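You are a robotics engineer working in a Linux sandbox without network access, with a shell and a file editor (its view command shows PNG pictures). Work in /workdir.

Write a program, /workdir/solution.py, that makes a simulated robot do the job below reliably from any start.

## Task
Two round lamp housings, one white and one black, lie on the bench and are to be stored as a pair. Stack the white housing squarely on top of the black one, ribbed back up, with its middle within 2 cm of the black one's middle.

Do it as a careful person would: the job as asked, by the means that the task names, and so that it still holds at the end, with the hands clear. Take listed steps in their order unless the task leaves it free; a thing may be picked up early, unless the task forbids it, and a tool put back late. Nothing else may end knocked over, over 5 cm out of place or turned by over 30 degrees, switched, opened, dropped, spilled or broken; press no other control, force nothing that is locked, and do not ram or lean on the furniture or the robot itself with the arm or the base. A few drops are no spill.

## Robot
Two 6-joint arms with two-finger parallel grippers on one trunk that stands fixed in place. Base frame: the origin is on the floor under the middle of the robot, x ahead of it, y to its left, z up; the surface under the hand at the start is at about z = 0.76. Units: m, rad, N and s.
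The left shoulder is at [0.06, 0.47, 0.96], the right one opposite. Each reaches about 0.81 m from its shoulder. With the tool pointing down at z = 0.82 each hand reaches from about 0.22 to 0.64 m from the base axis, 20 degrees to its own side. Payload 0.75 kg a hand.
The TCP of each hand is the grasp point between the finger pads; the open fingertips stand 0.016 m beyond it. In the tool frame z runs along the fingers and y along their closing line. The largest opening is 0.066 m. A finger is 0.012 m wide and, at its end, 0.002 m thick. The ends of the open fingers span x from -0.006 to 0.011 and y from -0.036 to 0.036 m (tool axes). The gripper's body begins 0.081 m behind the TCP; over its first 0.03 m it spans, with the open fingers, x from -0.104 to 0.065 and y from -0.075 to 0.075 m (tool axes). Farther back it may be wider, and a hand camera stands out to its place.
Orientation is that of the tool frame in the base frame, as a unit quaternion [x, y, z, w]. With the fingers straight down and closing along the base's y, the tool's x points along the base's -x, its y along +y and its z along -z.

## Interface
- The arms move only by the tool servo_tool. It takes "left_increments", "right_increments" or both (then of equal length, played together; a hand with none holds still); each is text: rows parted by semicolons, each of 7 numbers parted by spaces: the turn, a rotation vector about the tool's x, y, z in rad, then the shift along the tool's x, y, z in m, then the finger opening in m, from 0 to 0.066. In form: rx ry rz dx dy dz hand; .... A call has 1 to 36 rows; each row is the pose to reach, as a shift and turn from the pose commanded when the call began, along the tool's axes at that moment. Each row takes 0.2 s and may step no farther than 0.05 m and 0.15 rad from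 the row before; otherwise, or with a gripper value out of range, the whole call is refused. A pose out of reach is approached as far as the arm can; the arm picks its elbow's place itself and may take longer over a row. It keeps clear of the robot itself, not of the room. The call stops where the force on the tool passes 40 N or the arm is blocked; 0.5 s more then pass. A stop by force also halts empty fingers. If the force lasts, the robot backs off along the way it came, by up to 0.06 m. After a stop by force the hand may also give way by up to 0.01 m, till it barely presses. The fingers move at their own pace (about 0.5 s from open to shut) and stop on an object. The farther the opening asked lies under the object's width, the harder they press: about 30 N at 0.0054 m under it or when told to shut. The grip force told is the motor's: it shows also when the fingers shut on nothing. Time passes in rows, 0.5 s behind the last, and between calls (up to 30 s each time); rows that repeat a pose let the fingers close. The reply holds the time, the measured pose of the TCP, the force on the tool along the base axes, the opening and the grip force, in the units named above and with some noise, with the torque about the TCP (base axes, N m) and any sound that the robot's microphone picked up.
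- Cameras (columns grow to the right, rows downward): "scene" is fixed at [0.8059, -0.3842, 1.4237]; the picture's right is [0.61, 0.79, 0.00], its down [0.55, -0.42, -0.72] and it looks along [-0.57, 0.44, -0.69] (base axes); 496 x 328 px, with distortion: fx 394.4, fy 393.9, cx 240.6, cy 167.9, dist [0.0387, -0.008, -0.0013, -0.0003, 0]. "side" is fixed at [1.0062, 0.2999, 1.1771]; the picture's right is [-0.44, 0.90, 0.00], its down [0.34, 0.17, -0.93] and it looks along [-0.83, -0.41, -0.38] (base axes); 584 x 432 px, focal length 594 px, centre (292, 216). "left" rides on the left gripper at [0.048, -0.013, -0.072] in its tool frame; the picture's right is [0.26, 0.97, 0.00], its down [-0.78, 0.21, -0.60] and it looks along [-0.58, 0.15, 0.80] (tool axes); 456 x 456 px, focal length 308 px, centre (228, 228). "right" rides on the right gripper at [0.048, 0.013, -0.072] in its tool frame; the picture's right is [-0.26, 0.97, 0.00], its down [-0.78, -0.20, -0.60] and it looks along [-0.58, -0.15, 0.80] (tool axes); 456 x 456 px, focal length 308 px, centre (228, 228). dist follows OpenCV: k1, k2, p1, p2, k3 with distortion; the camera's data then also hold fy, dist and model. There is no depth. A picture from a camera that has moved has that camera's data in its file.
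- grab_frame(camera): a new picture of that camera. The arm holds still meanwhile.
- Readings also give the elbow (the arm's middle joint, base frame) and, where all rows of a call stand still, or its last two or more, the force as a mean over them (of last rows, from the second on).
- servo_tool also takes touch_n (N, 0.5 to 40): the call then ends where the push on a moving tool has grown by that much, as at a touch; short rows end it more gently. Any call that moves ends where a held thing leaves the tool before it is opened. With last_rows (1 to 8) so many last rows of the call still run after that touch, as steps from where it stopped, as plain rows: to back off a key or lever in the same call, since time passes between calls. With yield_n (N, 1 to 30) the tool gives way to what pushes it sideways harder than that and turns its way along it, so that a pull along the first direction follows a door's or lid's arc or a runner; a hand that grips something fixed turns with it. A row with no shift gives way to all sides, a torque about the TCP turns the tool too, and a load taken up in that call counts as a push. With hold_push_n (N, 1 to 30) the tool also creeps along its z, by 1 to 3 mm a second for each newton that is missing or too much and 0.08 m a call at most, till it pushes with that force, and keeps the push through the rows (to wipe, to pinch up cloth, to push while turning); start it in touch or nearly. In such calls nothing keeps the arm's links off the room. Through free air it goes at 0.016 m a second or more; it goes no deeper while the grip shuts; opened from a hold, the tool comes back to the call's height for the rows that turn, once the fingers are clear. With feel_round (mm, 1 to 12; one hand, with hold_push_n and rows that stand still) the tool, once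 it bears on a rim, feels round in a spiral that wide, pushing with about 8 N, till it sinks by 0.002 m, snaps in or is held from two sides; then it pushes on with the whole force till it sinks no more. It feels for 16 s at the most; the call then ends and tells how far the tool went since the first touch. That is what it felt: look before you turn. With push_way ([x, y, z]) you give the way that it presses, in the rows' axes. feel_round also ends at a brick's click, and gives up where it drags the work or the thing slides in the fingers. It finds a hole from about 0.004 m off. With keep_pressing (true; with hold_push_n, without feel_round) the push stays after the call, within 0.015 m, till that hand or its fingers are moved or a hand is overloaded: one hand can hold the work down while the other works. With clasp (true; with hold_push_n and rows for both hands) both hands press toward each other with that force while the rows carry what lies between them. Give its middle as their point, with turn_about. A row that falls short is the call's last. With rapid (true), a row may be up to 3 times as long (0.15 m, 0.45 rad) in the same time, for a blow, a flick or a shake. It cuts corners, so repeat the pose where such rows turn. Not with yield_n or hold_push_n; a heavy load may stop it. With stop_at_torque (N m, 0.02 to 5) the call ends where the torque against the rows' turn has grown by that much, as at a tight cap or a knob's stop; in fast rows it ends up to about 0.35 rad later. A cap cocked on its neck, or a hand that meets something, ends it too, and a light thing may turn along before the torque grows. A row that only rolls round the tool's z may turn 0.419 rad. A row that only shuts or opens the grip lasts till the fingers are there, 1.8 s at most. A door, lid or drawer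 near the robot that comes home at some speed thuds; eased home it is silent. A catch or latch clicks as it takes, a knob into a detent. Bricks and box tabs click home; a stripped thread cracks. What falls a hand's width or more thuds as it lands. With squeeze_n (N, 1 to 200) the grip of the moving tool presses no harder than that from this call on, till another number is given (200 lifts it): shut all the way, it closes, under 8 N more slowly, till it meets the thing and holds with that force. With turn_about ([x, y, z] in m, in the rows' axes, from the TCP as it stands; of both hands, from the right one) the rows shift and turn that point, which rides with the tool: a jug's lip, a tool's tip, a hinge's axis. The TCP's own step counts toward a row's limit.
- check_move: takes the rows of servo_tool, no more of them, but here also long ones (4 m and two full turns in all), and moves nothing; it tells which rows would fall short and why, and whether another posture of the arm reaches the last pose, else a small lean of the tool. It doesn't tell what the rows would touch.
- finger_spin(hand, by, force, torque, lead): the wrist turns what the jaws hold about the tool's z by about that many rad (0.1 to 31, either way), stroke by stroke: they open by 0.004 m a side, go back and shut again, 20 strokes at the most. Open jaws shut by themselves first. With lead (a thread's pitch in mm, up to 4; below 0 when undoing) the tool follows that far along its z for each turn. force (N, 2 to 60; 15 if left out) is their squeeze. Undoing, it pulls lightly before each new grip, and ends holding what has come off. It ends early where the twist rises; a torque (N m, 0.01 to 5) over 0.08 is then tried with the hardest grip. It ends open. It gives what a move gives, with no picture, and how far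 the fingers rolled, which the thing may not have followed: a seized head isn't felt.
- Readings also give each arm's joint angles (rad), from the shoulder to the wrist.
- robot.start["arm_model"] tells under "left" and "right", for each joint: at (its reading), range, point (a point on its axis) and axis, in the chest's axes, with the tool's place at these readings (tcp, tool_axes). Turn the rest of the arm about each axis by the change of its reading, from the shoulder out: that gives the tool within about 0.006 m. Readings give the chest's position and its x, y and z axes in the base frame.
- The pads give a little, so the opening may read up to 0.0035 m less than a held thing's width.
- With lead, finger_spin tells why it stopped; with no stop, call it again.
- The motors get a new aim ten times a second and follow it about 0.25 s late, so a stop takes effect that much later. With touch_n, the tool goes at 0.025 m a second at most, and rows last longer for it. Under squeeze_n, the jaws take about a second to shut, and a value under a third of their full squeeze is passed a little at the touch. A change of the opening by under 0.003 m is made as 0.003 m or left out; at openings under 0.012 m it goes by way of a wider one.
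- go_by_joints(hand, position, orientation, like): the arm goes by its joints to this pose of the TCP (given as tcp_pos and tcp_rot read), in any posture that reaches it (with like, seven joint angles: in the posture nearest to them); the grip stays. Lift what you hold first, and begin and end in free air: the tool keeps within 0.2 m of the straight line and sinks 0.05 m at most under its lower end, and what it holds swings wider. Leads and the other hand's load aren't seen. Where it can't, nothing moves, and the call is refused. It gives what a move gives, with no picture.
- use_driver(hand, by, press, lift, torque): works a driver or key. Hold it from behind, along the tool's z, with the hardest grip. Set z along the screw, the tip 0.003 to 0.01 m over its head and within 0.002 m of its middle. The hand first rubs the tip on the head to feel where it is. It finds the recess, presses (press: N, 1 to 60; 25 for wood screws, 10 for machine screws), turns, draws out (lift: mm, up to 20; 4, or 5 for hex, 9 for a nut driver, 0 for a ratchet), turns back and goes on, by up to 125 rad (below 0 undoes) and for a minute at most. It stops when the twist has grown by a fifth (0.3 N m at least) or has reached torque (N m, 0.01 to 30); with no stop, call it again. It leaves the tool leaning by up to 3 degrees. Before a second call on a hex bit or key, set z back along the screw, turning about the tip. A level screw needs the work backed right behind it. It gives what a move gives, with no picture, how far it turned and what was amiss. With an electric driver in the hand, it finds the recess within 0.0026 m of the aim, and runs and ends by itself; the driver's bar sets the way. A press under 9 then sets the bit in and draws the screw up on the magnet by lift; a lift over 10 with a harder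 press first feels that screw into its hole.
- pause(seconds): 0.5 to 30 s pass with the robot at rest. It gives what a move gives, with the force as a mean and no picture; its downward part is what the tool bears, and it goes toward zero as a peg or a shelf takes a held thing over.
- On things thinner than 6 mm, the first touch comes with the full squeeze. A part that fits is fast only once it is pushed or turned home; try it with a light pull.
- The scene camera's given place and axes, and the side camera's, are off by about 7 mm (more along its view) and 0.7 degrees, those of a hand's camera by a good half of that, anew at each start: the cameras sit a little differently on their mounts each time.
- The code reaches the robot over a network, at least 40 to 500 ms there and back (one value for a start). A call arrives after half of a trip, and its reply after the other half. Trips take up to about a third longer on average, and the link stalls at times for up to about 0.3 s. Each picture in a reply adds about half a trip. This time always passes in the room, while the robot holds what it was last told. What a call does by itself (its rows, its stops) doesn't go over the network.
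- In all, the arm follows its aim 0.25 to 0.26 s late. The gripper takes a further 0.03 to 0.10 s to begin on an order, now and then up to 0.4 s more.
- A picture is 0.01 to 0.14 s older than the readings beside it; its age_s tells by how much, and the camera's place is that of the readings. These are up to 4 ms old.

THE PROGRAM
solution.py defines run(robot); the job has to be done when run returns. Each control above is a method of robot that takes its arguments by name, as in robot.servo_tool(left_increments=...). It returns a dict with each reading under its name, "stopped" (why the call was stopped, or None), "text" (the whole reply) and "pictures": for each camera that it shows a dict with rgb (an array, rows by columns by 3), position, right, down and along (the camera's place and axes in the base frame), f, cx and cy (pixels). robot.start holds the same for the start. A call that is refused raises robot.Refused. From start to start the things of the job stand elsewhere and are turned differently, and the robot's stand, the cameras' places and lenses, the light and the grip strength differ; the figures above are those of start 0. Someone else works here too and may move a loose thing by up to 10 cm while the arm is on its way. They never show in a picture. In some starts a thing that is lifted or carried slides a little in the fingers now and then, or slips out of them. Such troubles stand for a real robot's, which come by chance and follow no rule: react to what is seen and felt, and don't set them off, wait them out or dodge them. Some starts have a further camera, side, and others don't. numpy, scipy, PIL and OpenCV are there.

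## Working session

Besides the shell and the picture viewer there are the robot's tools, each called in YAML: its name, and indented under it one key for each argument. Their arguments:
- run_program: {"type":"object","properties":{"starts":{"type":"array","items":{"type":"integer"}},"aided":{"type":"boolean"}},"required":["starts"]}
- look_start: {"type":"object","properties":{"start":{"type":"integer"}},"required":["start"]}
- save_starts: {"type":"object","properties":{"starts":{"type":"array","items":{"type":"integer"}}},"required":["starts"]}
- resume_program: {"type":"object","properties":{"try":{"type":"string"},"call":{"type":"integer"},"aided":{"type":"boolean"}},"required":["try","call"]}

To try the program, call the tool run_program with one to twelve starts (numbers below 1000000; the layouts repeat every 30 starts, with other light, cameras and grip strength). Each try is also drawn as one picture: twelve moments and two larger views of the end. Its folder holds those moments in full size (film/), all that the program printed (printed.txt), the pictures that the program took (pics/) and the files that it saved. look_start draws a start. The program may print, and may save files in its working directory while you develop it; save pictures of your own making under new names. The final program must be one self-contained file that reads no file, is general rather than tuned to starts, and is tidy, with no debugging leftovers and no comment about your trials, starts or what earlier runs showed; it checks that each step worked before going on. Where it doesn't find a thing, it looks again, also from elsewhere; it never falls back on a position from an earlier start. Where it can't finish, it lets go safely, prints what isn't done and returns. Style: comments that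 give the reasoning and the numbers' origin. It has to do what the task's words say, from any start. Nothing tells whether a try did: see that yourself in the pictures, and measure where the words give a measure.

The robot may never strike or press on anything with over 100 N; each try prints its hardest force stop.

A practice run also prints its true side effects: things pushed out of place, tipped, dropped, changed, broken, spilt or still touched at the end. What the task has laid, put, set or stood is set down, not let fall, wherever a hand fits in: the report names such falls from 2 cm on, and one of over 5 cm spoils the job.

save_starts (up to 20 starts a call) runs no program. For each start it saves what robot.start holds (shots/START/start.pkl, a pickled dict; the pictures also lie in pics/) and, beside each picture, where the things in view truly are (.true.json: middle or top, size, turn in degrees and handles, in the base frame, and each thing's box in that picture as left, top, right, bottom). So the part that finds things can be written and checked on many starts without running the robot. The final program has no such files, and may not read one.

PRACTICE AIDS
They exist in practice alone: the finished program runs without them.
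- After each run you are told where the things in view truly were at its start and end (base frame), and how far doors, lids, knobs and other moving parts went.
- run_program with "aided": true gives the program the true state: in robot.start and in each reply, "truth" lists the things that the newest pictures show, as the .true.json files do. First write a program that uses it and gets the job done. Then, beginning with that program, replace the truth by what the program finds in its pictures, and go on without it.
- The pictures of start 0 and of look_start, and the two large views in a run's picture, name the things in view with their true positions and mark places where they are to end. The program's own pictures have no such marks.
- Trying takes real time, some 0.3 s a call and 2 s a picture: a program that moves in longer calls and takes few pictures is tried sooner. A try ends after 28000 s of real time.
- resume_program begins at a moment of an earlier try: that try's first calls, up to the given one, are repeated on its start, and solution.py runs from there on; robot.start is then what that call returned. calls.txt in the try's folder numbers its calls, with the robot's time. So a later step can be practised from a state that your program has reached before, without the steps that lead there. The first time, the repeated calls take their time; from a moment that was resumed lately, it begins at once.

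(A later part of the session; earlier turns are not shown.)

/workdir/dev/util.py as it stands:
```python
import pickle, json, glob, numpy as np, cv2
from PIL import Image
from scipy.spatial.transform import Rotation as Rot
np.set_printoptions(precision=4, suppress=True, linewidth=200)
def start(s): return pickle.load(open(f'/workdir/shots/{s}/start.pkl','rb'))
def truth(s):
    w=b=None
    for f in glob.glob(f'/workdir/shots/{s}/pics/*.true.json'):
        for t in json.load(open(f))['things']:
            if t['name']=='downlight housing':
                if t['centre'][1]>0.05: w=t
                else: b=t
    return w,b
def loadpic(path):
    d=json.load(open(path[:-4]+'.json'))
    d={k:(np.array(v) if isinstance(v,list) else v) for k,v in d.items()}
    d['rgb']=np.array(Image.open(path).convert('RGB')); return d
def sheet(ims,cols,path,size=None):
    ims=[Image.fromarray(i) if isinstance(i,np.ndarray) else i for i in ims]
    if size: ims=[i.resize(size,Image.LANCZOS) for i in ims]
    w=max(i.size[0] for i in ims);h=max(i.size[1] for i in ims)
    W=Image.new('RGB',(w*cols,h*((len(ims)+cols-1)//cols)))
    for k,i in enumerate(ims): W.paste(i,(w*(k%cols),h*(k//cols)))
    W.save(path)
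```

View /workdir/dev/sides.png

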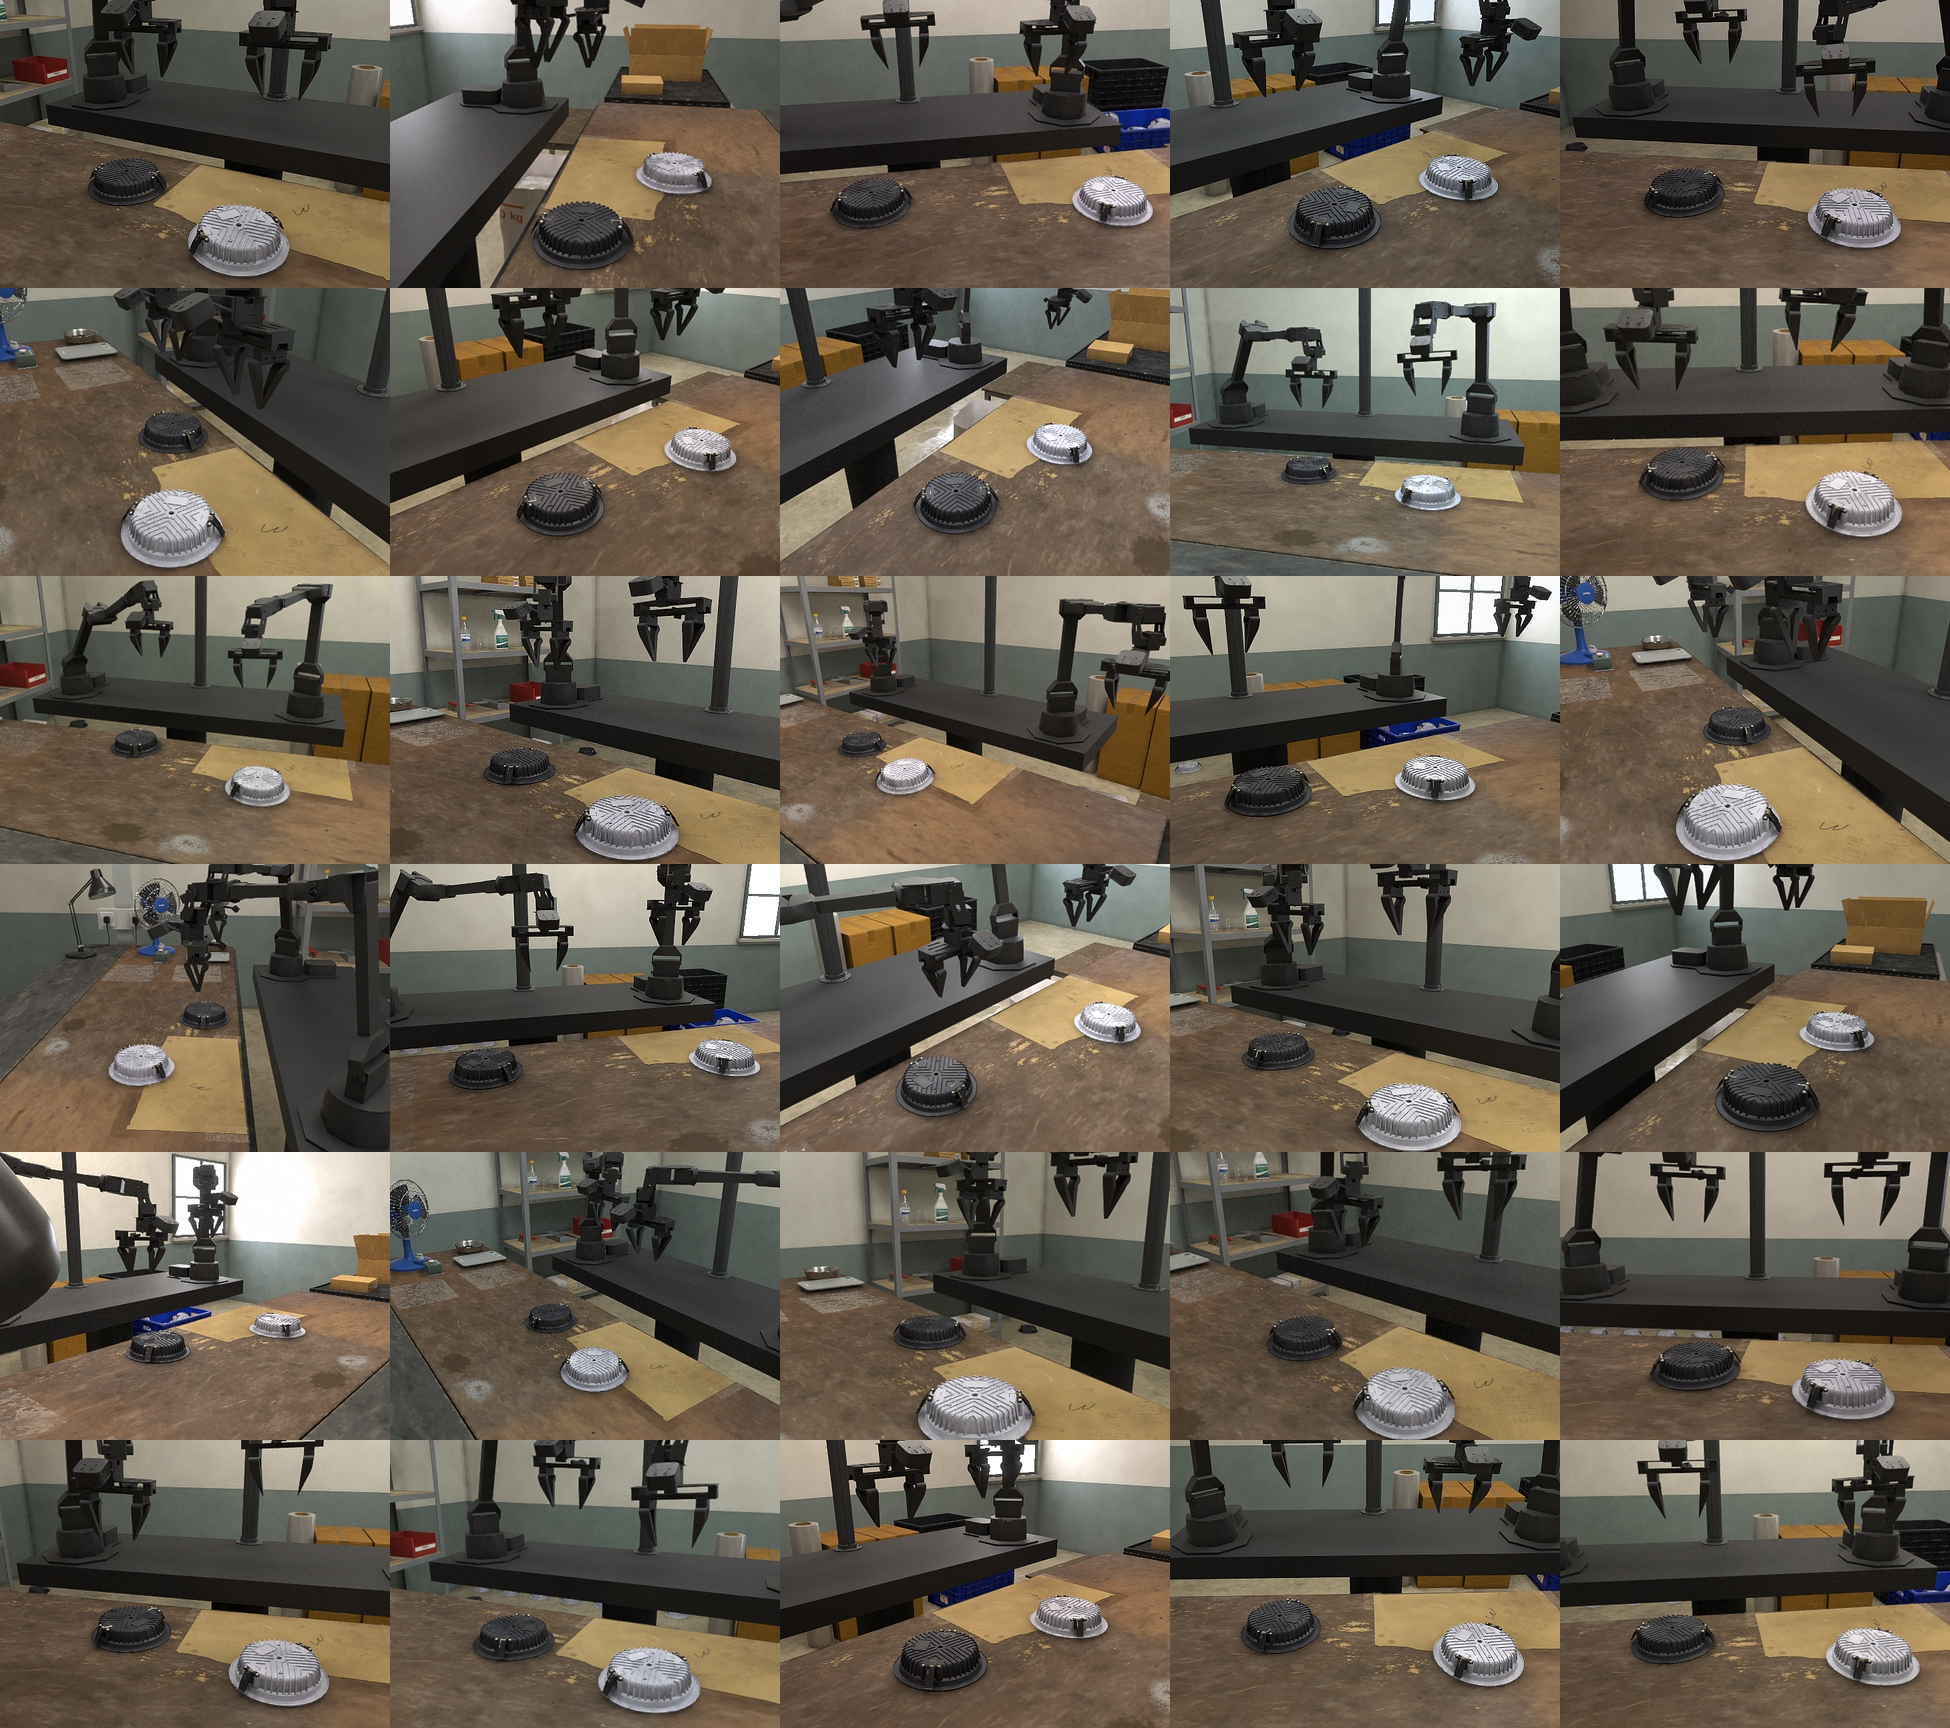

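View /workdir/dev/hands.png

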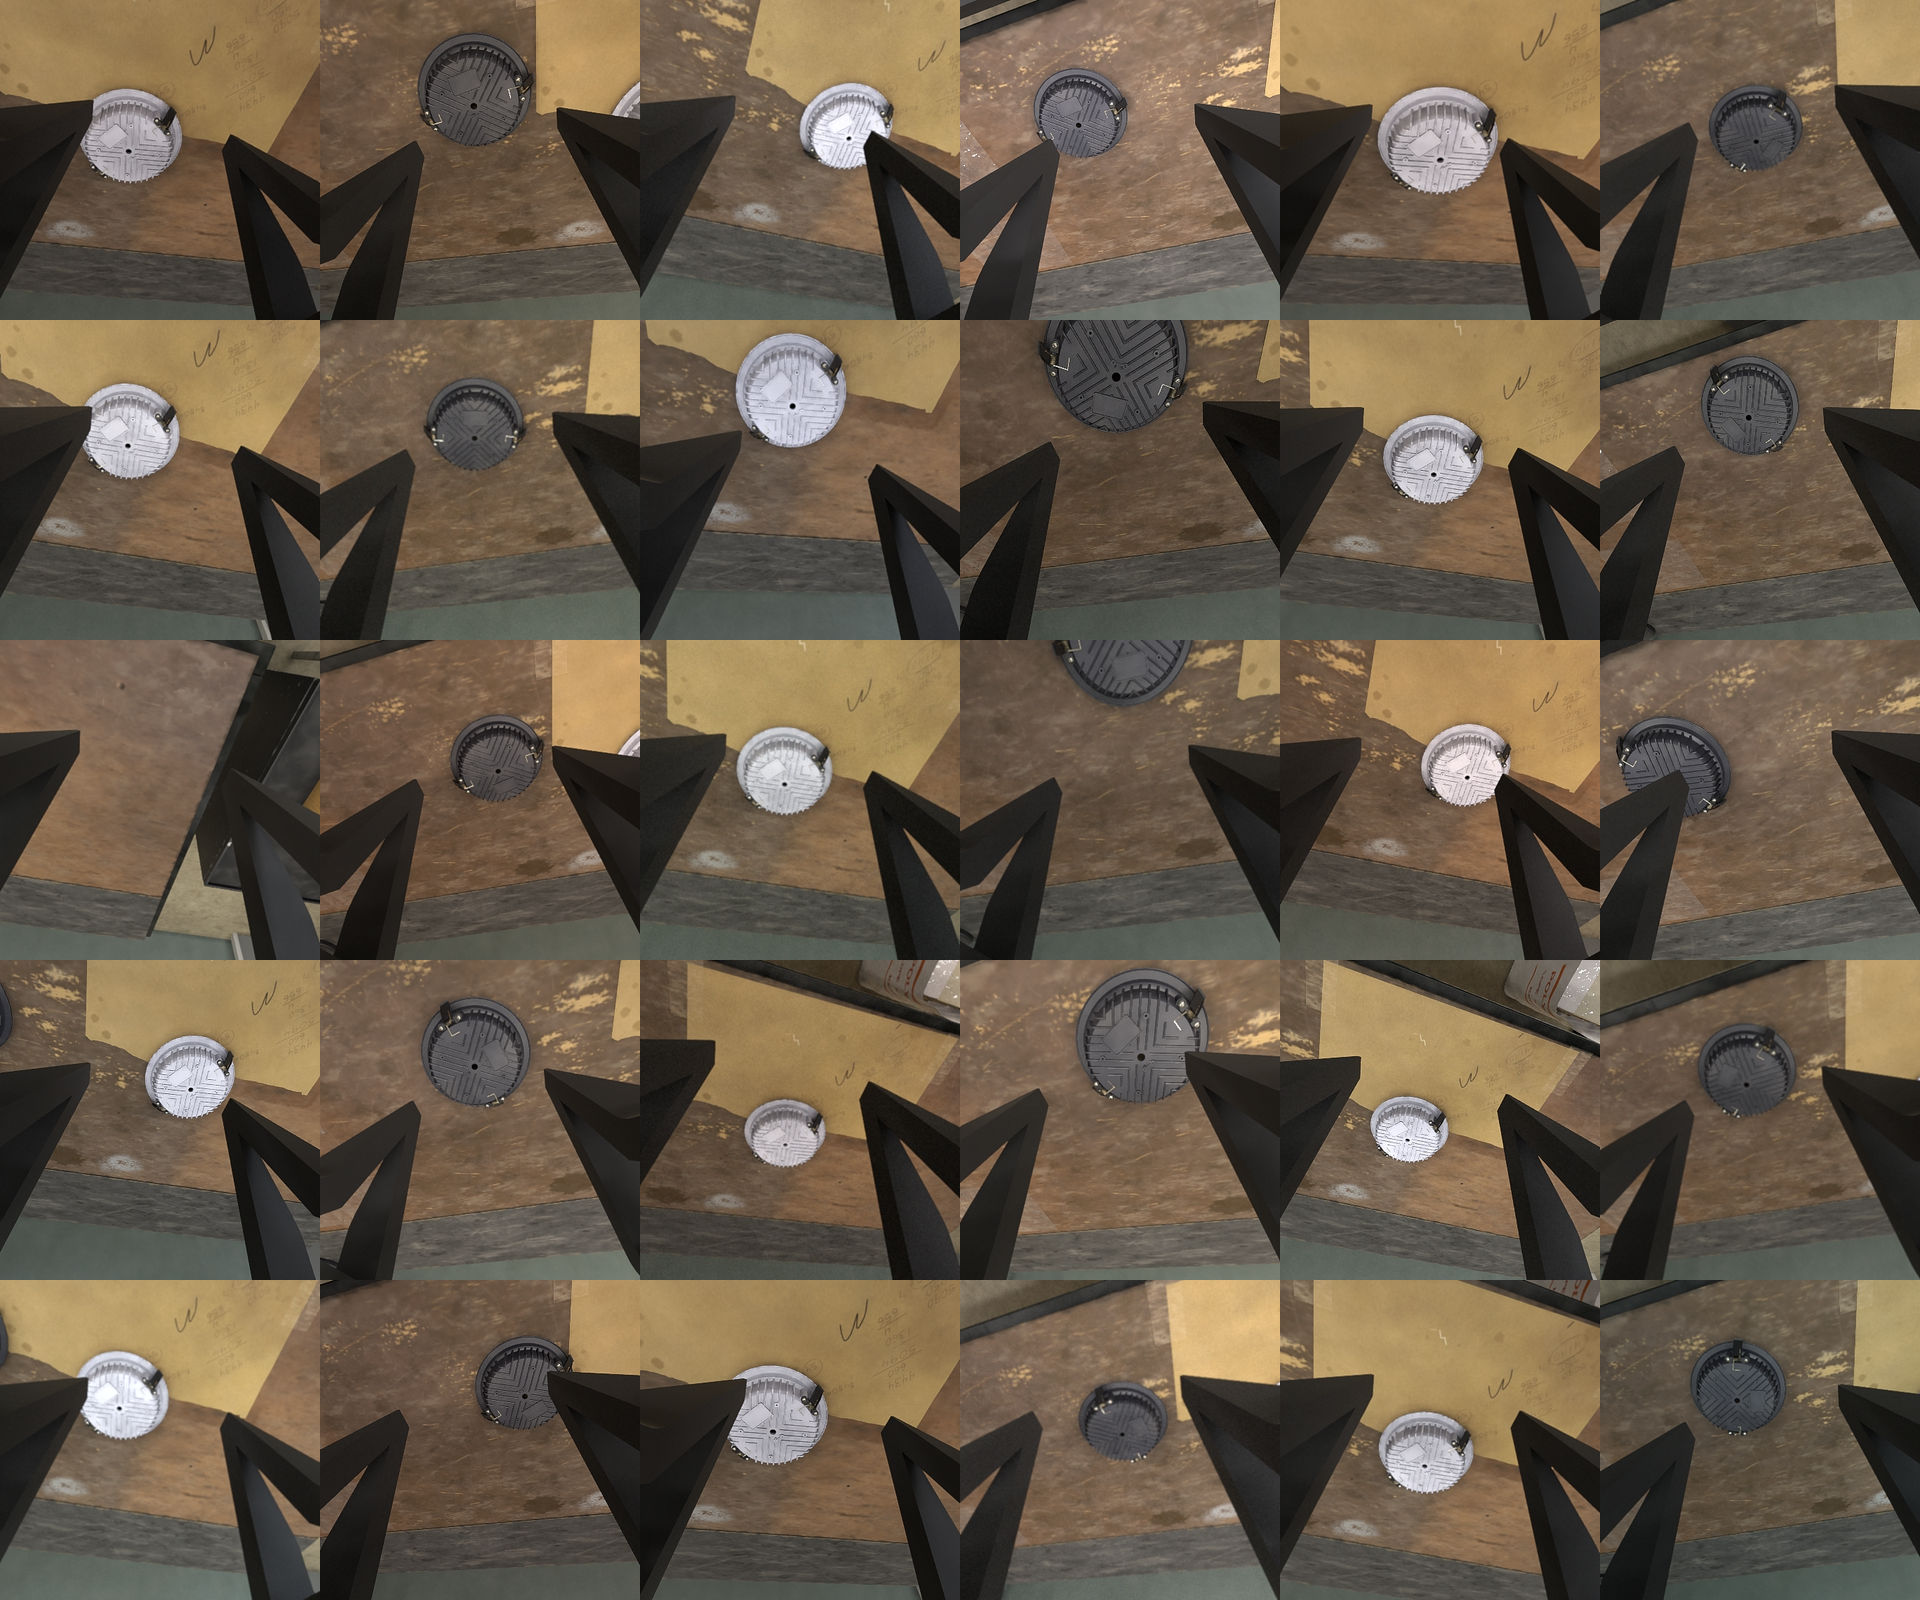

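View /workdir/dev/tmp.png

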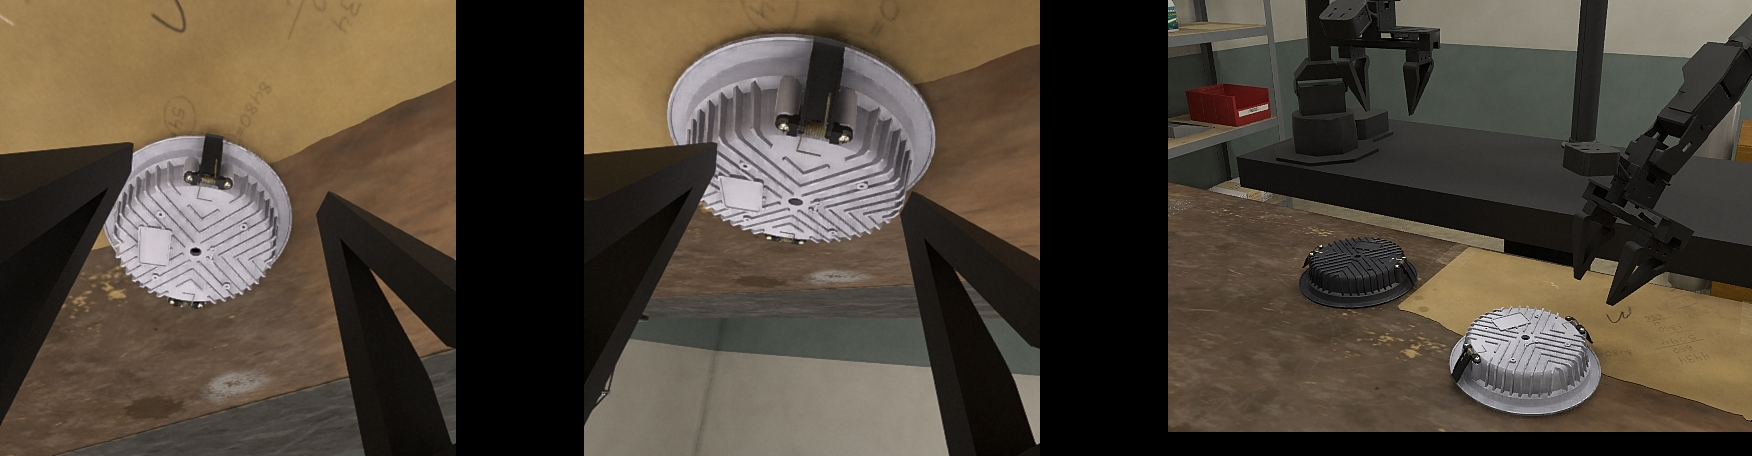

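```bash
cd /workdir/dev && cat > t2.py <<'E'
from util import *
def proj(p,X):
    R=np.array([p['right'],p['down'],p['along']]); c=(X-p['position'])@R.T
    return np.c_[c[:,0]/c[:,2]*p['f']+p['cx'],c[:,1]/c[:,2]*p['f']+p['cy']]
for s in range(30):
    d=start(s); w,b=truth(s); out=f'{s:2d} '
    for cam in ['scene','side']:
        p=d['pictures'][cam]; im=cv2.GaussianBlur(p['rgb'].astype(np.float32),(0,0),1)+4
        C=np.log(im[...,0]/im[...,2]); L=im[...,1]
        a=np.linspace(0,6.28,60)
        for t,r,z in [(w,0.04,0.8),(b,0.04,0.8),(b,0.125,0.76)]:
            X=np.c_[t['centre'][0]+r*np.cos(a),t['centre'][1]+r*np.sin(a),np.full(60,z)]
            uv=proj(p,X).round().astype(int); ok=(uv[:,0]>=0)&(uv[:,1]>=0)&(uv[:,0]<im.shape[1])&(uv[:,1]<im.shape[0]); uv=uv[ok]
            c=C[uv[:,1],uv[:,0]]; l=L[uv[:,1],uv[:,0]]
            out+=f' C{np.median(c):+.2f} L{np.median(l):3.0f}'+(f' C25 {np.percentile(c,25):+.2f}' if r>0.1 else '')
        out+=' |'
    print(out)
ims=[]
for s,c in [(0,'scene'),(18,'scene'),(8,'side'),(0,'right'),(6,'left'),(16,'right'),(14,'right'),(24,'right')]:
    im=cv2.GaussianBlur(start(s)['pictures'][c]['rgb'].astype(np.float32),(0,0),0.7)+4
    C=np.log(im[...,0]/im[...,2]); ims.append(np.clip(C*250+60,0,255).astype(np.uint8))
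sheet(ims,4,'tmp.png')
E
python3 t2.py
```

```text
 0  C-0.02 L242 C-0.00 L128 C+0.36 L116 C25 +0.35 | C-0.02 L162 C-0.02 L 58 C+0.41 L 77 C25 +0.39 |
 1  C-0.00 L184 C+0.03 L 97 C+0.44 L 90 C25 +0.40 | C-0.01 L180 C-0.00 L 70 C+0.40 L 82 C25 +0.25 |
 2  C-0.02 L221 C+0.01 L109 C+0.36 L 99 C25 +0.34 | C-0.02 L207 C-0.01 L 66 C+0.39 L 79 C25 +0.36 |
 3  C+0.01 L204 C+0.01 L 60 C+0.44 L 84 C25 +0.42 | C-0.10 L172 C-0.07 L 78 C+0.28 L 90 C25 +0.26 |
 4  C-0.02 L180 C+0.01 L 77 C+0.38 L 86 C25 +0.37 | C-0.03 L166 C-0.03 L 50 C+0.39 L 76 C25 +0.35 |
 5  C-0.07 L206 C-0.05 L 86 C+0.33 L100 C25 +0.32 | C-0.03 L192 C-0.03 L 63 C+0.40 L 93 C25 +0.32 |
 6  C-0.03 L210 C-0.02 L 78 C+0.39 L 89 C25 +0.36 | C+0.02 L193 C+0.05 L 93 C+0.40 L 91 C25 +0.38 |
 7  C-0.03 L201 C-0.03 L 55 C+0.40 L 81 C25 +0.36 | C-0.05 L211 C-0.05 L 89 C+0.32 L100 C25 +0.31 |
 8  C-0.03 L234 C-0.03 L 93 C+0.35 L112 C25 +0.33 | C-0.08 L230 C-0.10 L 82 C+0.28 L102 C25 +0.26 |
 9  C+0.06 L181 C+0.06 L 61 C+0.50 L 83 C25 +0.49 | C+0.01 L200 C+0.03 L 71 C+0.43 L 94 C25 +0.41 |
10  C+0.07 L196 C+0.10 L 85 C+0.45 L 90 C25 +0.39 | C-0.01 L195 C+0.02 L 71 C+0.41 L 88 C25 +0.35 |
11  C-0.03 L207 C-0.01 L 88 C+0.37 L 88 C25 +0.36 | C-0.04 L176 C-0.02 L 58 C+0.39 L 78 C25 +0.36 |
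12  C-0.03 L228 C-0.03 L 72 C+0.40 L 91 C25 +0.37 | C+0.00 L212 C+0.02 L 67 C+0.43 L 90 C25 +0.39 |
13  C+0.02 L198 C+0.02 L 56 C+0.47 L 75 C25 +0.44 | C-0.02 L194 C-0.00 L 64 C+0.38 L 86 C25 +0.36 |
14  C-0.03 L180 C-0.00 L 90 C+0.37 L 87 C25 +0.34 | C-0.03 L198 C-0.02 L 69 C+0.40 L 94 C25 +0.33 |
15  C+0.01 L152 C+0.04 L 79 C+0.41 L 74 C25 +0.39 | C-0.03 L185 C+0.00 L 69 C+0.41 L 84 C25 +0.24 |
16  C-0.03 L179 C-0.00 L 86 C+0.36 L 77 C25 +0.34 | C-0.03 L181 C-0.01 L 60 C+0.38 L 73 C25 +0.34 |
17  C-0.06 L207 C-0.05 L 71 C+0.35 L 86 C25 +0.33 | C-0.02 L233 C-0.02 L103 C+0.34 L 99 C25 +0.32 |
18  C+0.04 L207 C+0.05 L 72 C+0.47 L 93 C25 +0.44 | C-0.02 L203 C-0.01 L 68 C+0.40 L 86 C25 +0.38 |
19  C+0.06 L206 C+0.09 L 86 C+0.48 L 94 C25 +0.46 | C-0.04 L184 C-0.03 L 67 C+0.35 L 83 C25 +0.32 |
20  C-0.02 L210 C-0.02 L 75 C+0.38 L 87 C25 +0.36 | C+0.00 L169 C+0.02 L 74 C+0.35 L105 C25 +0.28 |
21  C-0.04 L220 C-0.03 L 69 C+0.37 L 94 C25 +0.35 | C-0.08 L178 C-0.07 L 56 C+0.34 L 79 C25 +0.31 |
22  C-0.06 L203 C-0.05 L 72 C+0.36 L 91 C25 +0.34 | C-0.02 L194 C+0.00 L 58 C+0.41 L 82 C25 +0.37 |
23  C-0.01 L167 C+0.02 L 73 C+0.39 L 81 C25 +0.37 | C-0.03 L171 C-0.01 L 58 C+0.40 L 80 C25 +0.36 |
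24  C+0.04 L178 C+0.07 L 84 C+0.46 L 80 C25 +0.45 | C+0.00 L169 C+0.03 L 62 C+0.43 L 86 C25 +0.40 |
25  C-0.02 L184 C+0.01 L 96 C+0.38 L 89 C25 +0.36 | C-0.01 L172 C-0.00 L 59 C+0.41 L 82 C25 +0.38 |
26  C-0.01 L191 C+0.01 L 79 C+0.40 L 92 C25 +0.39 | C-0.07 L186 C-0.06 L 60 C+0.36 L 86 C25 +0.33 |
27  C-0.04 L197 C-0.02 L 70 C+0.39 L 87 C25 +0.36 | C+0.03 L186 C+0.05 L 78 C+0.42 L 86 C25 +0.40 |
28  C-0.02 L168 C-0.01 L 49 C+0.42 L 69 C25 +0.37 | C-0.02 L201 C-0.02 L 64 C+0.39 L 87 C25 +0.36 |
29  C-0.05 L199 C-0.01 L104 C+0.36 L 92 C25 +0.34 | C-0.00 L190 C+0.02 L 71 C+0.41 L 84 C25 +0.39 |
```

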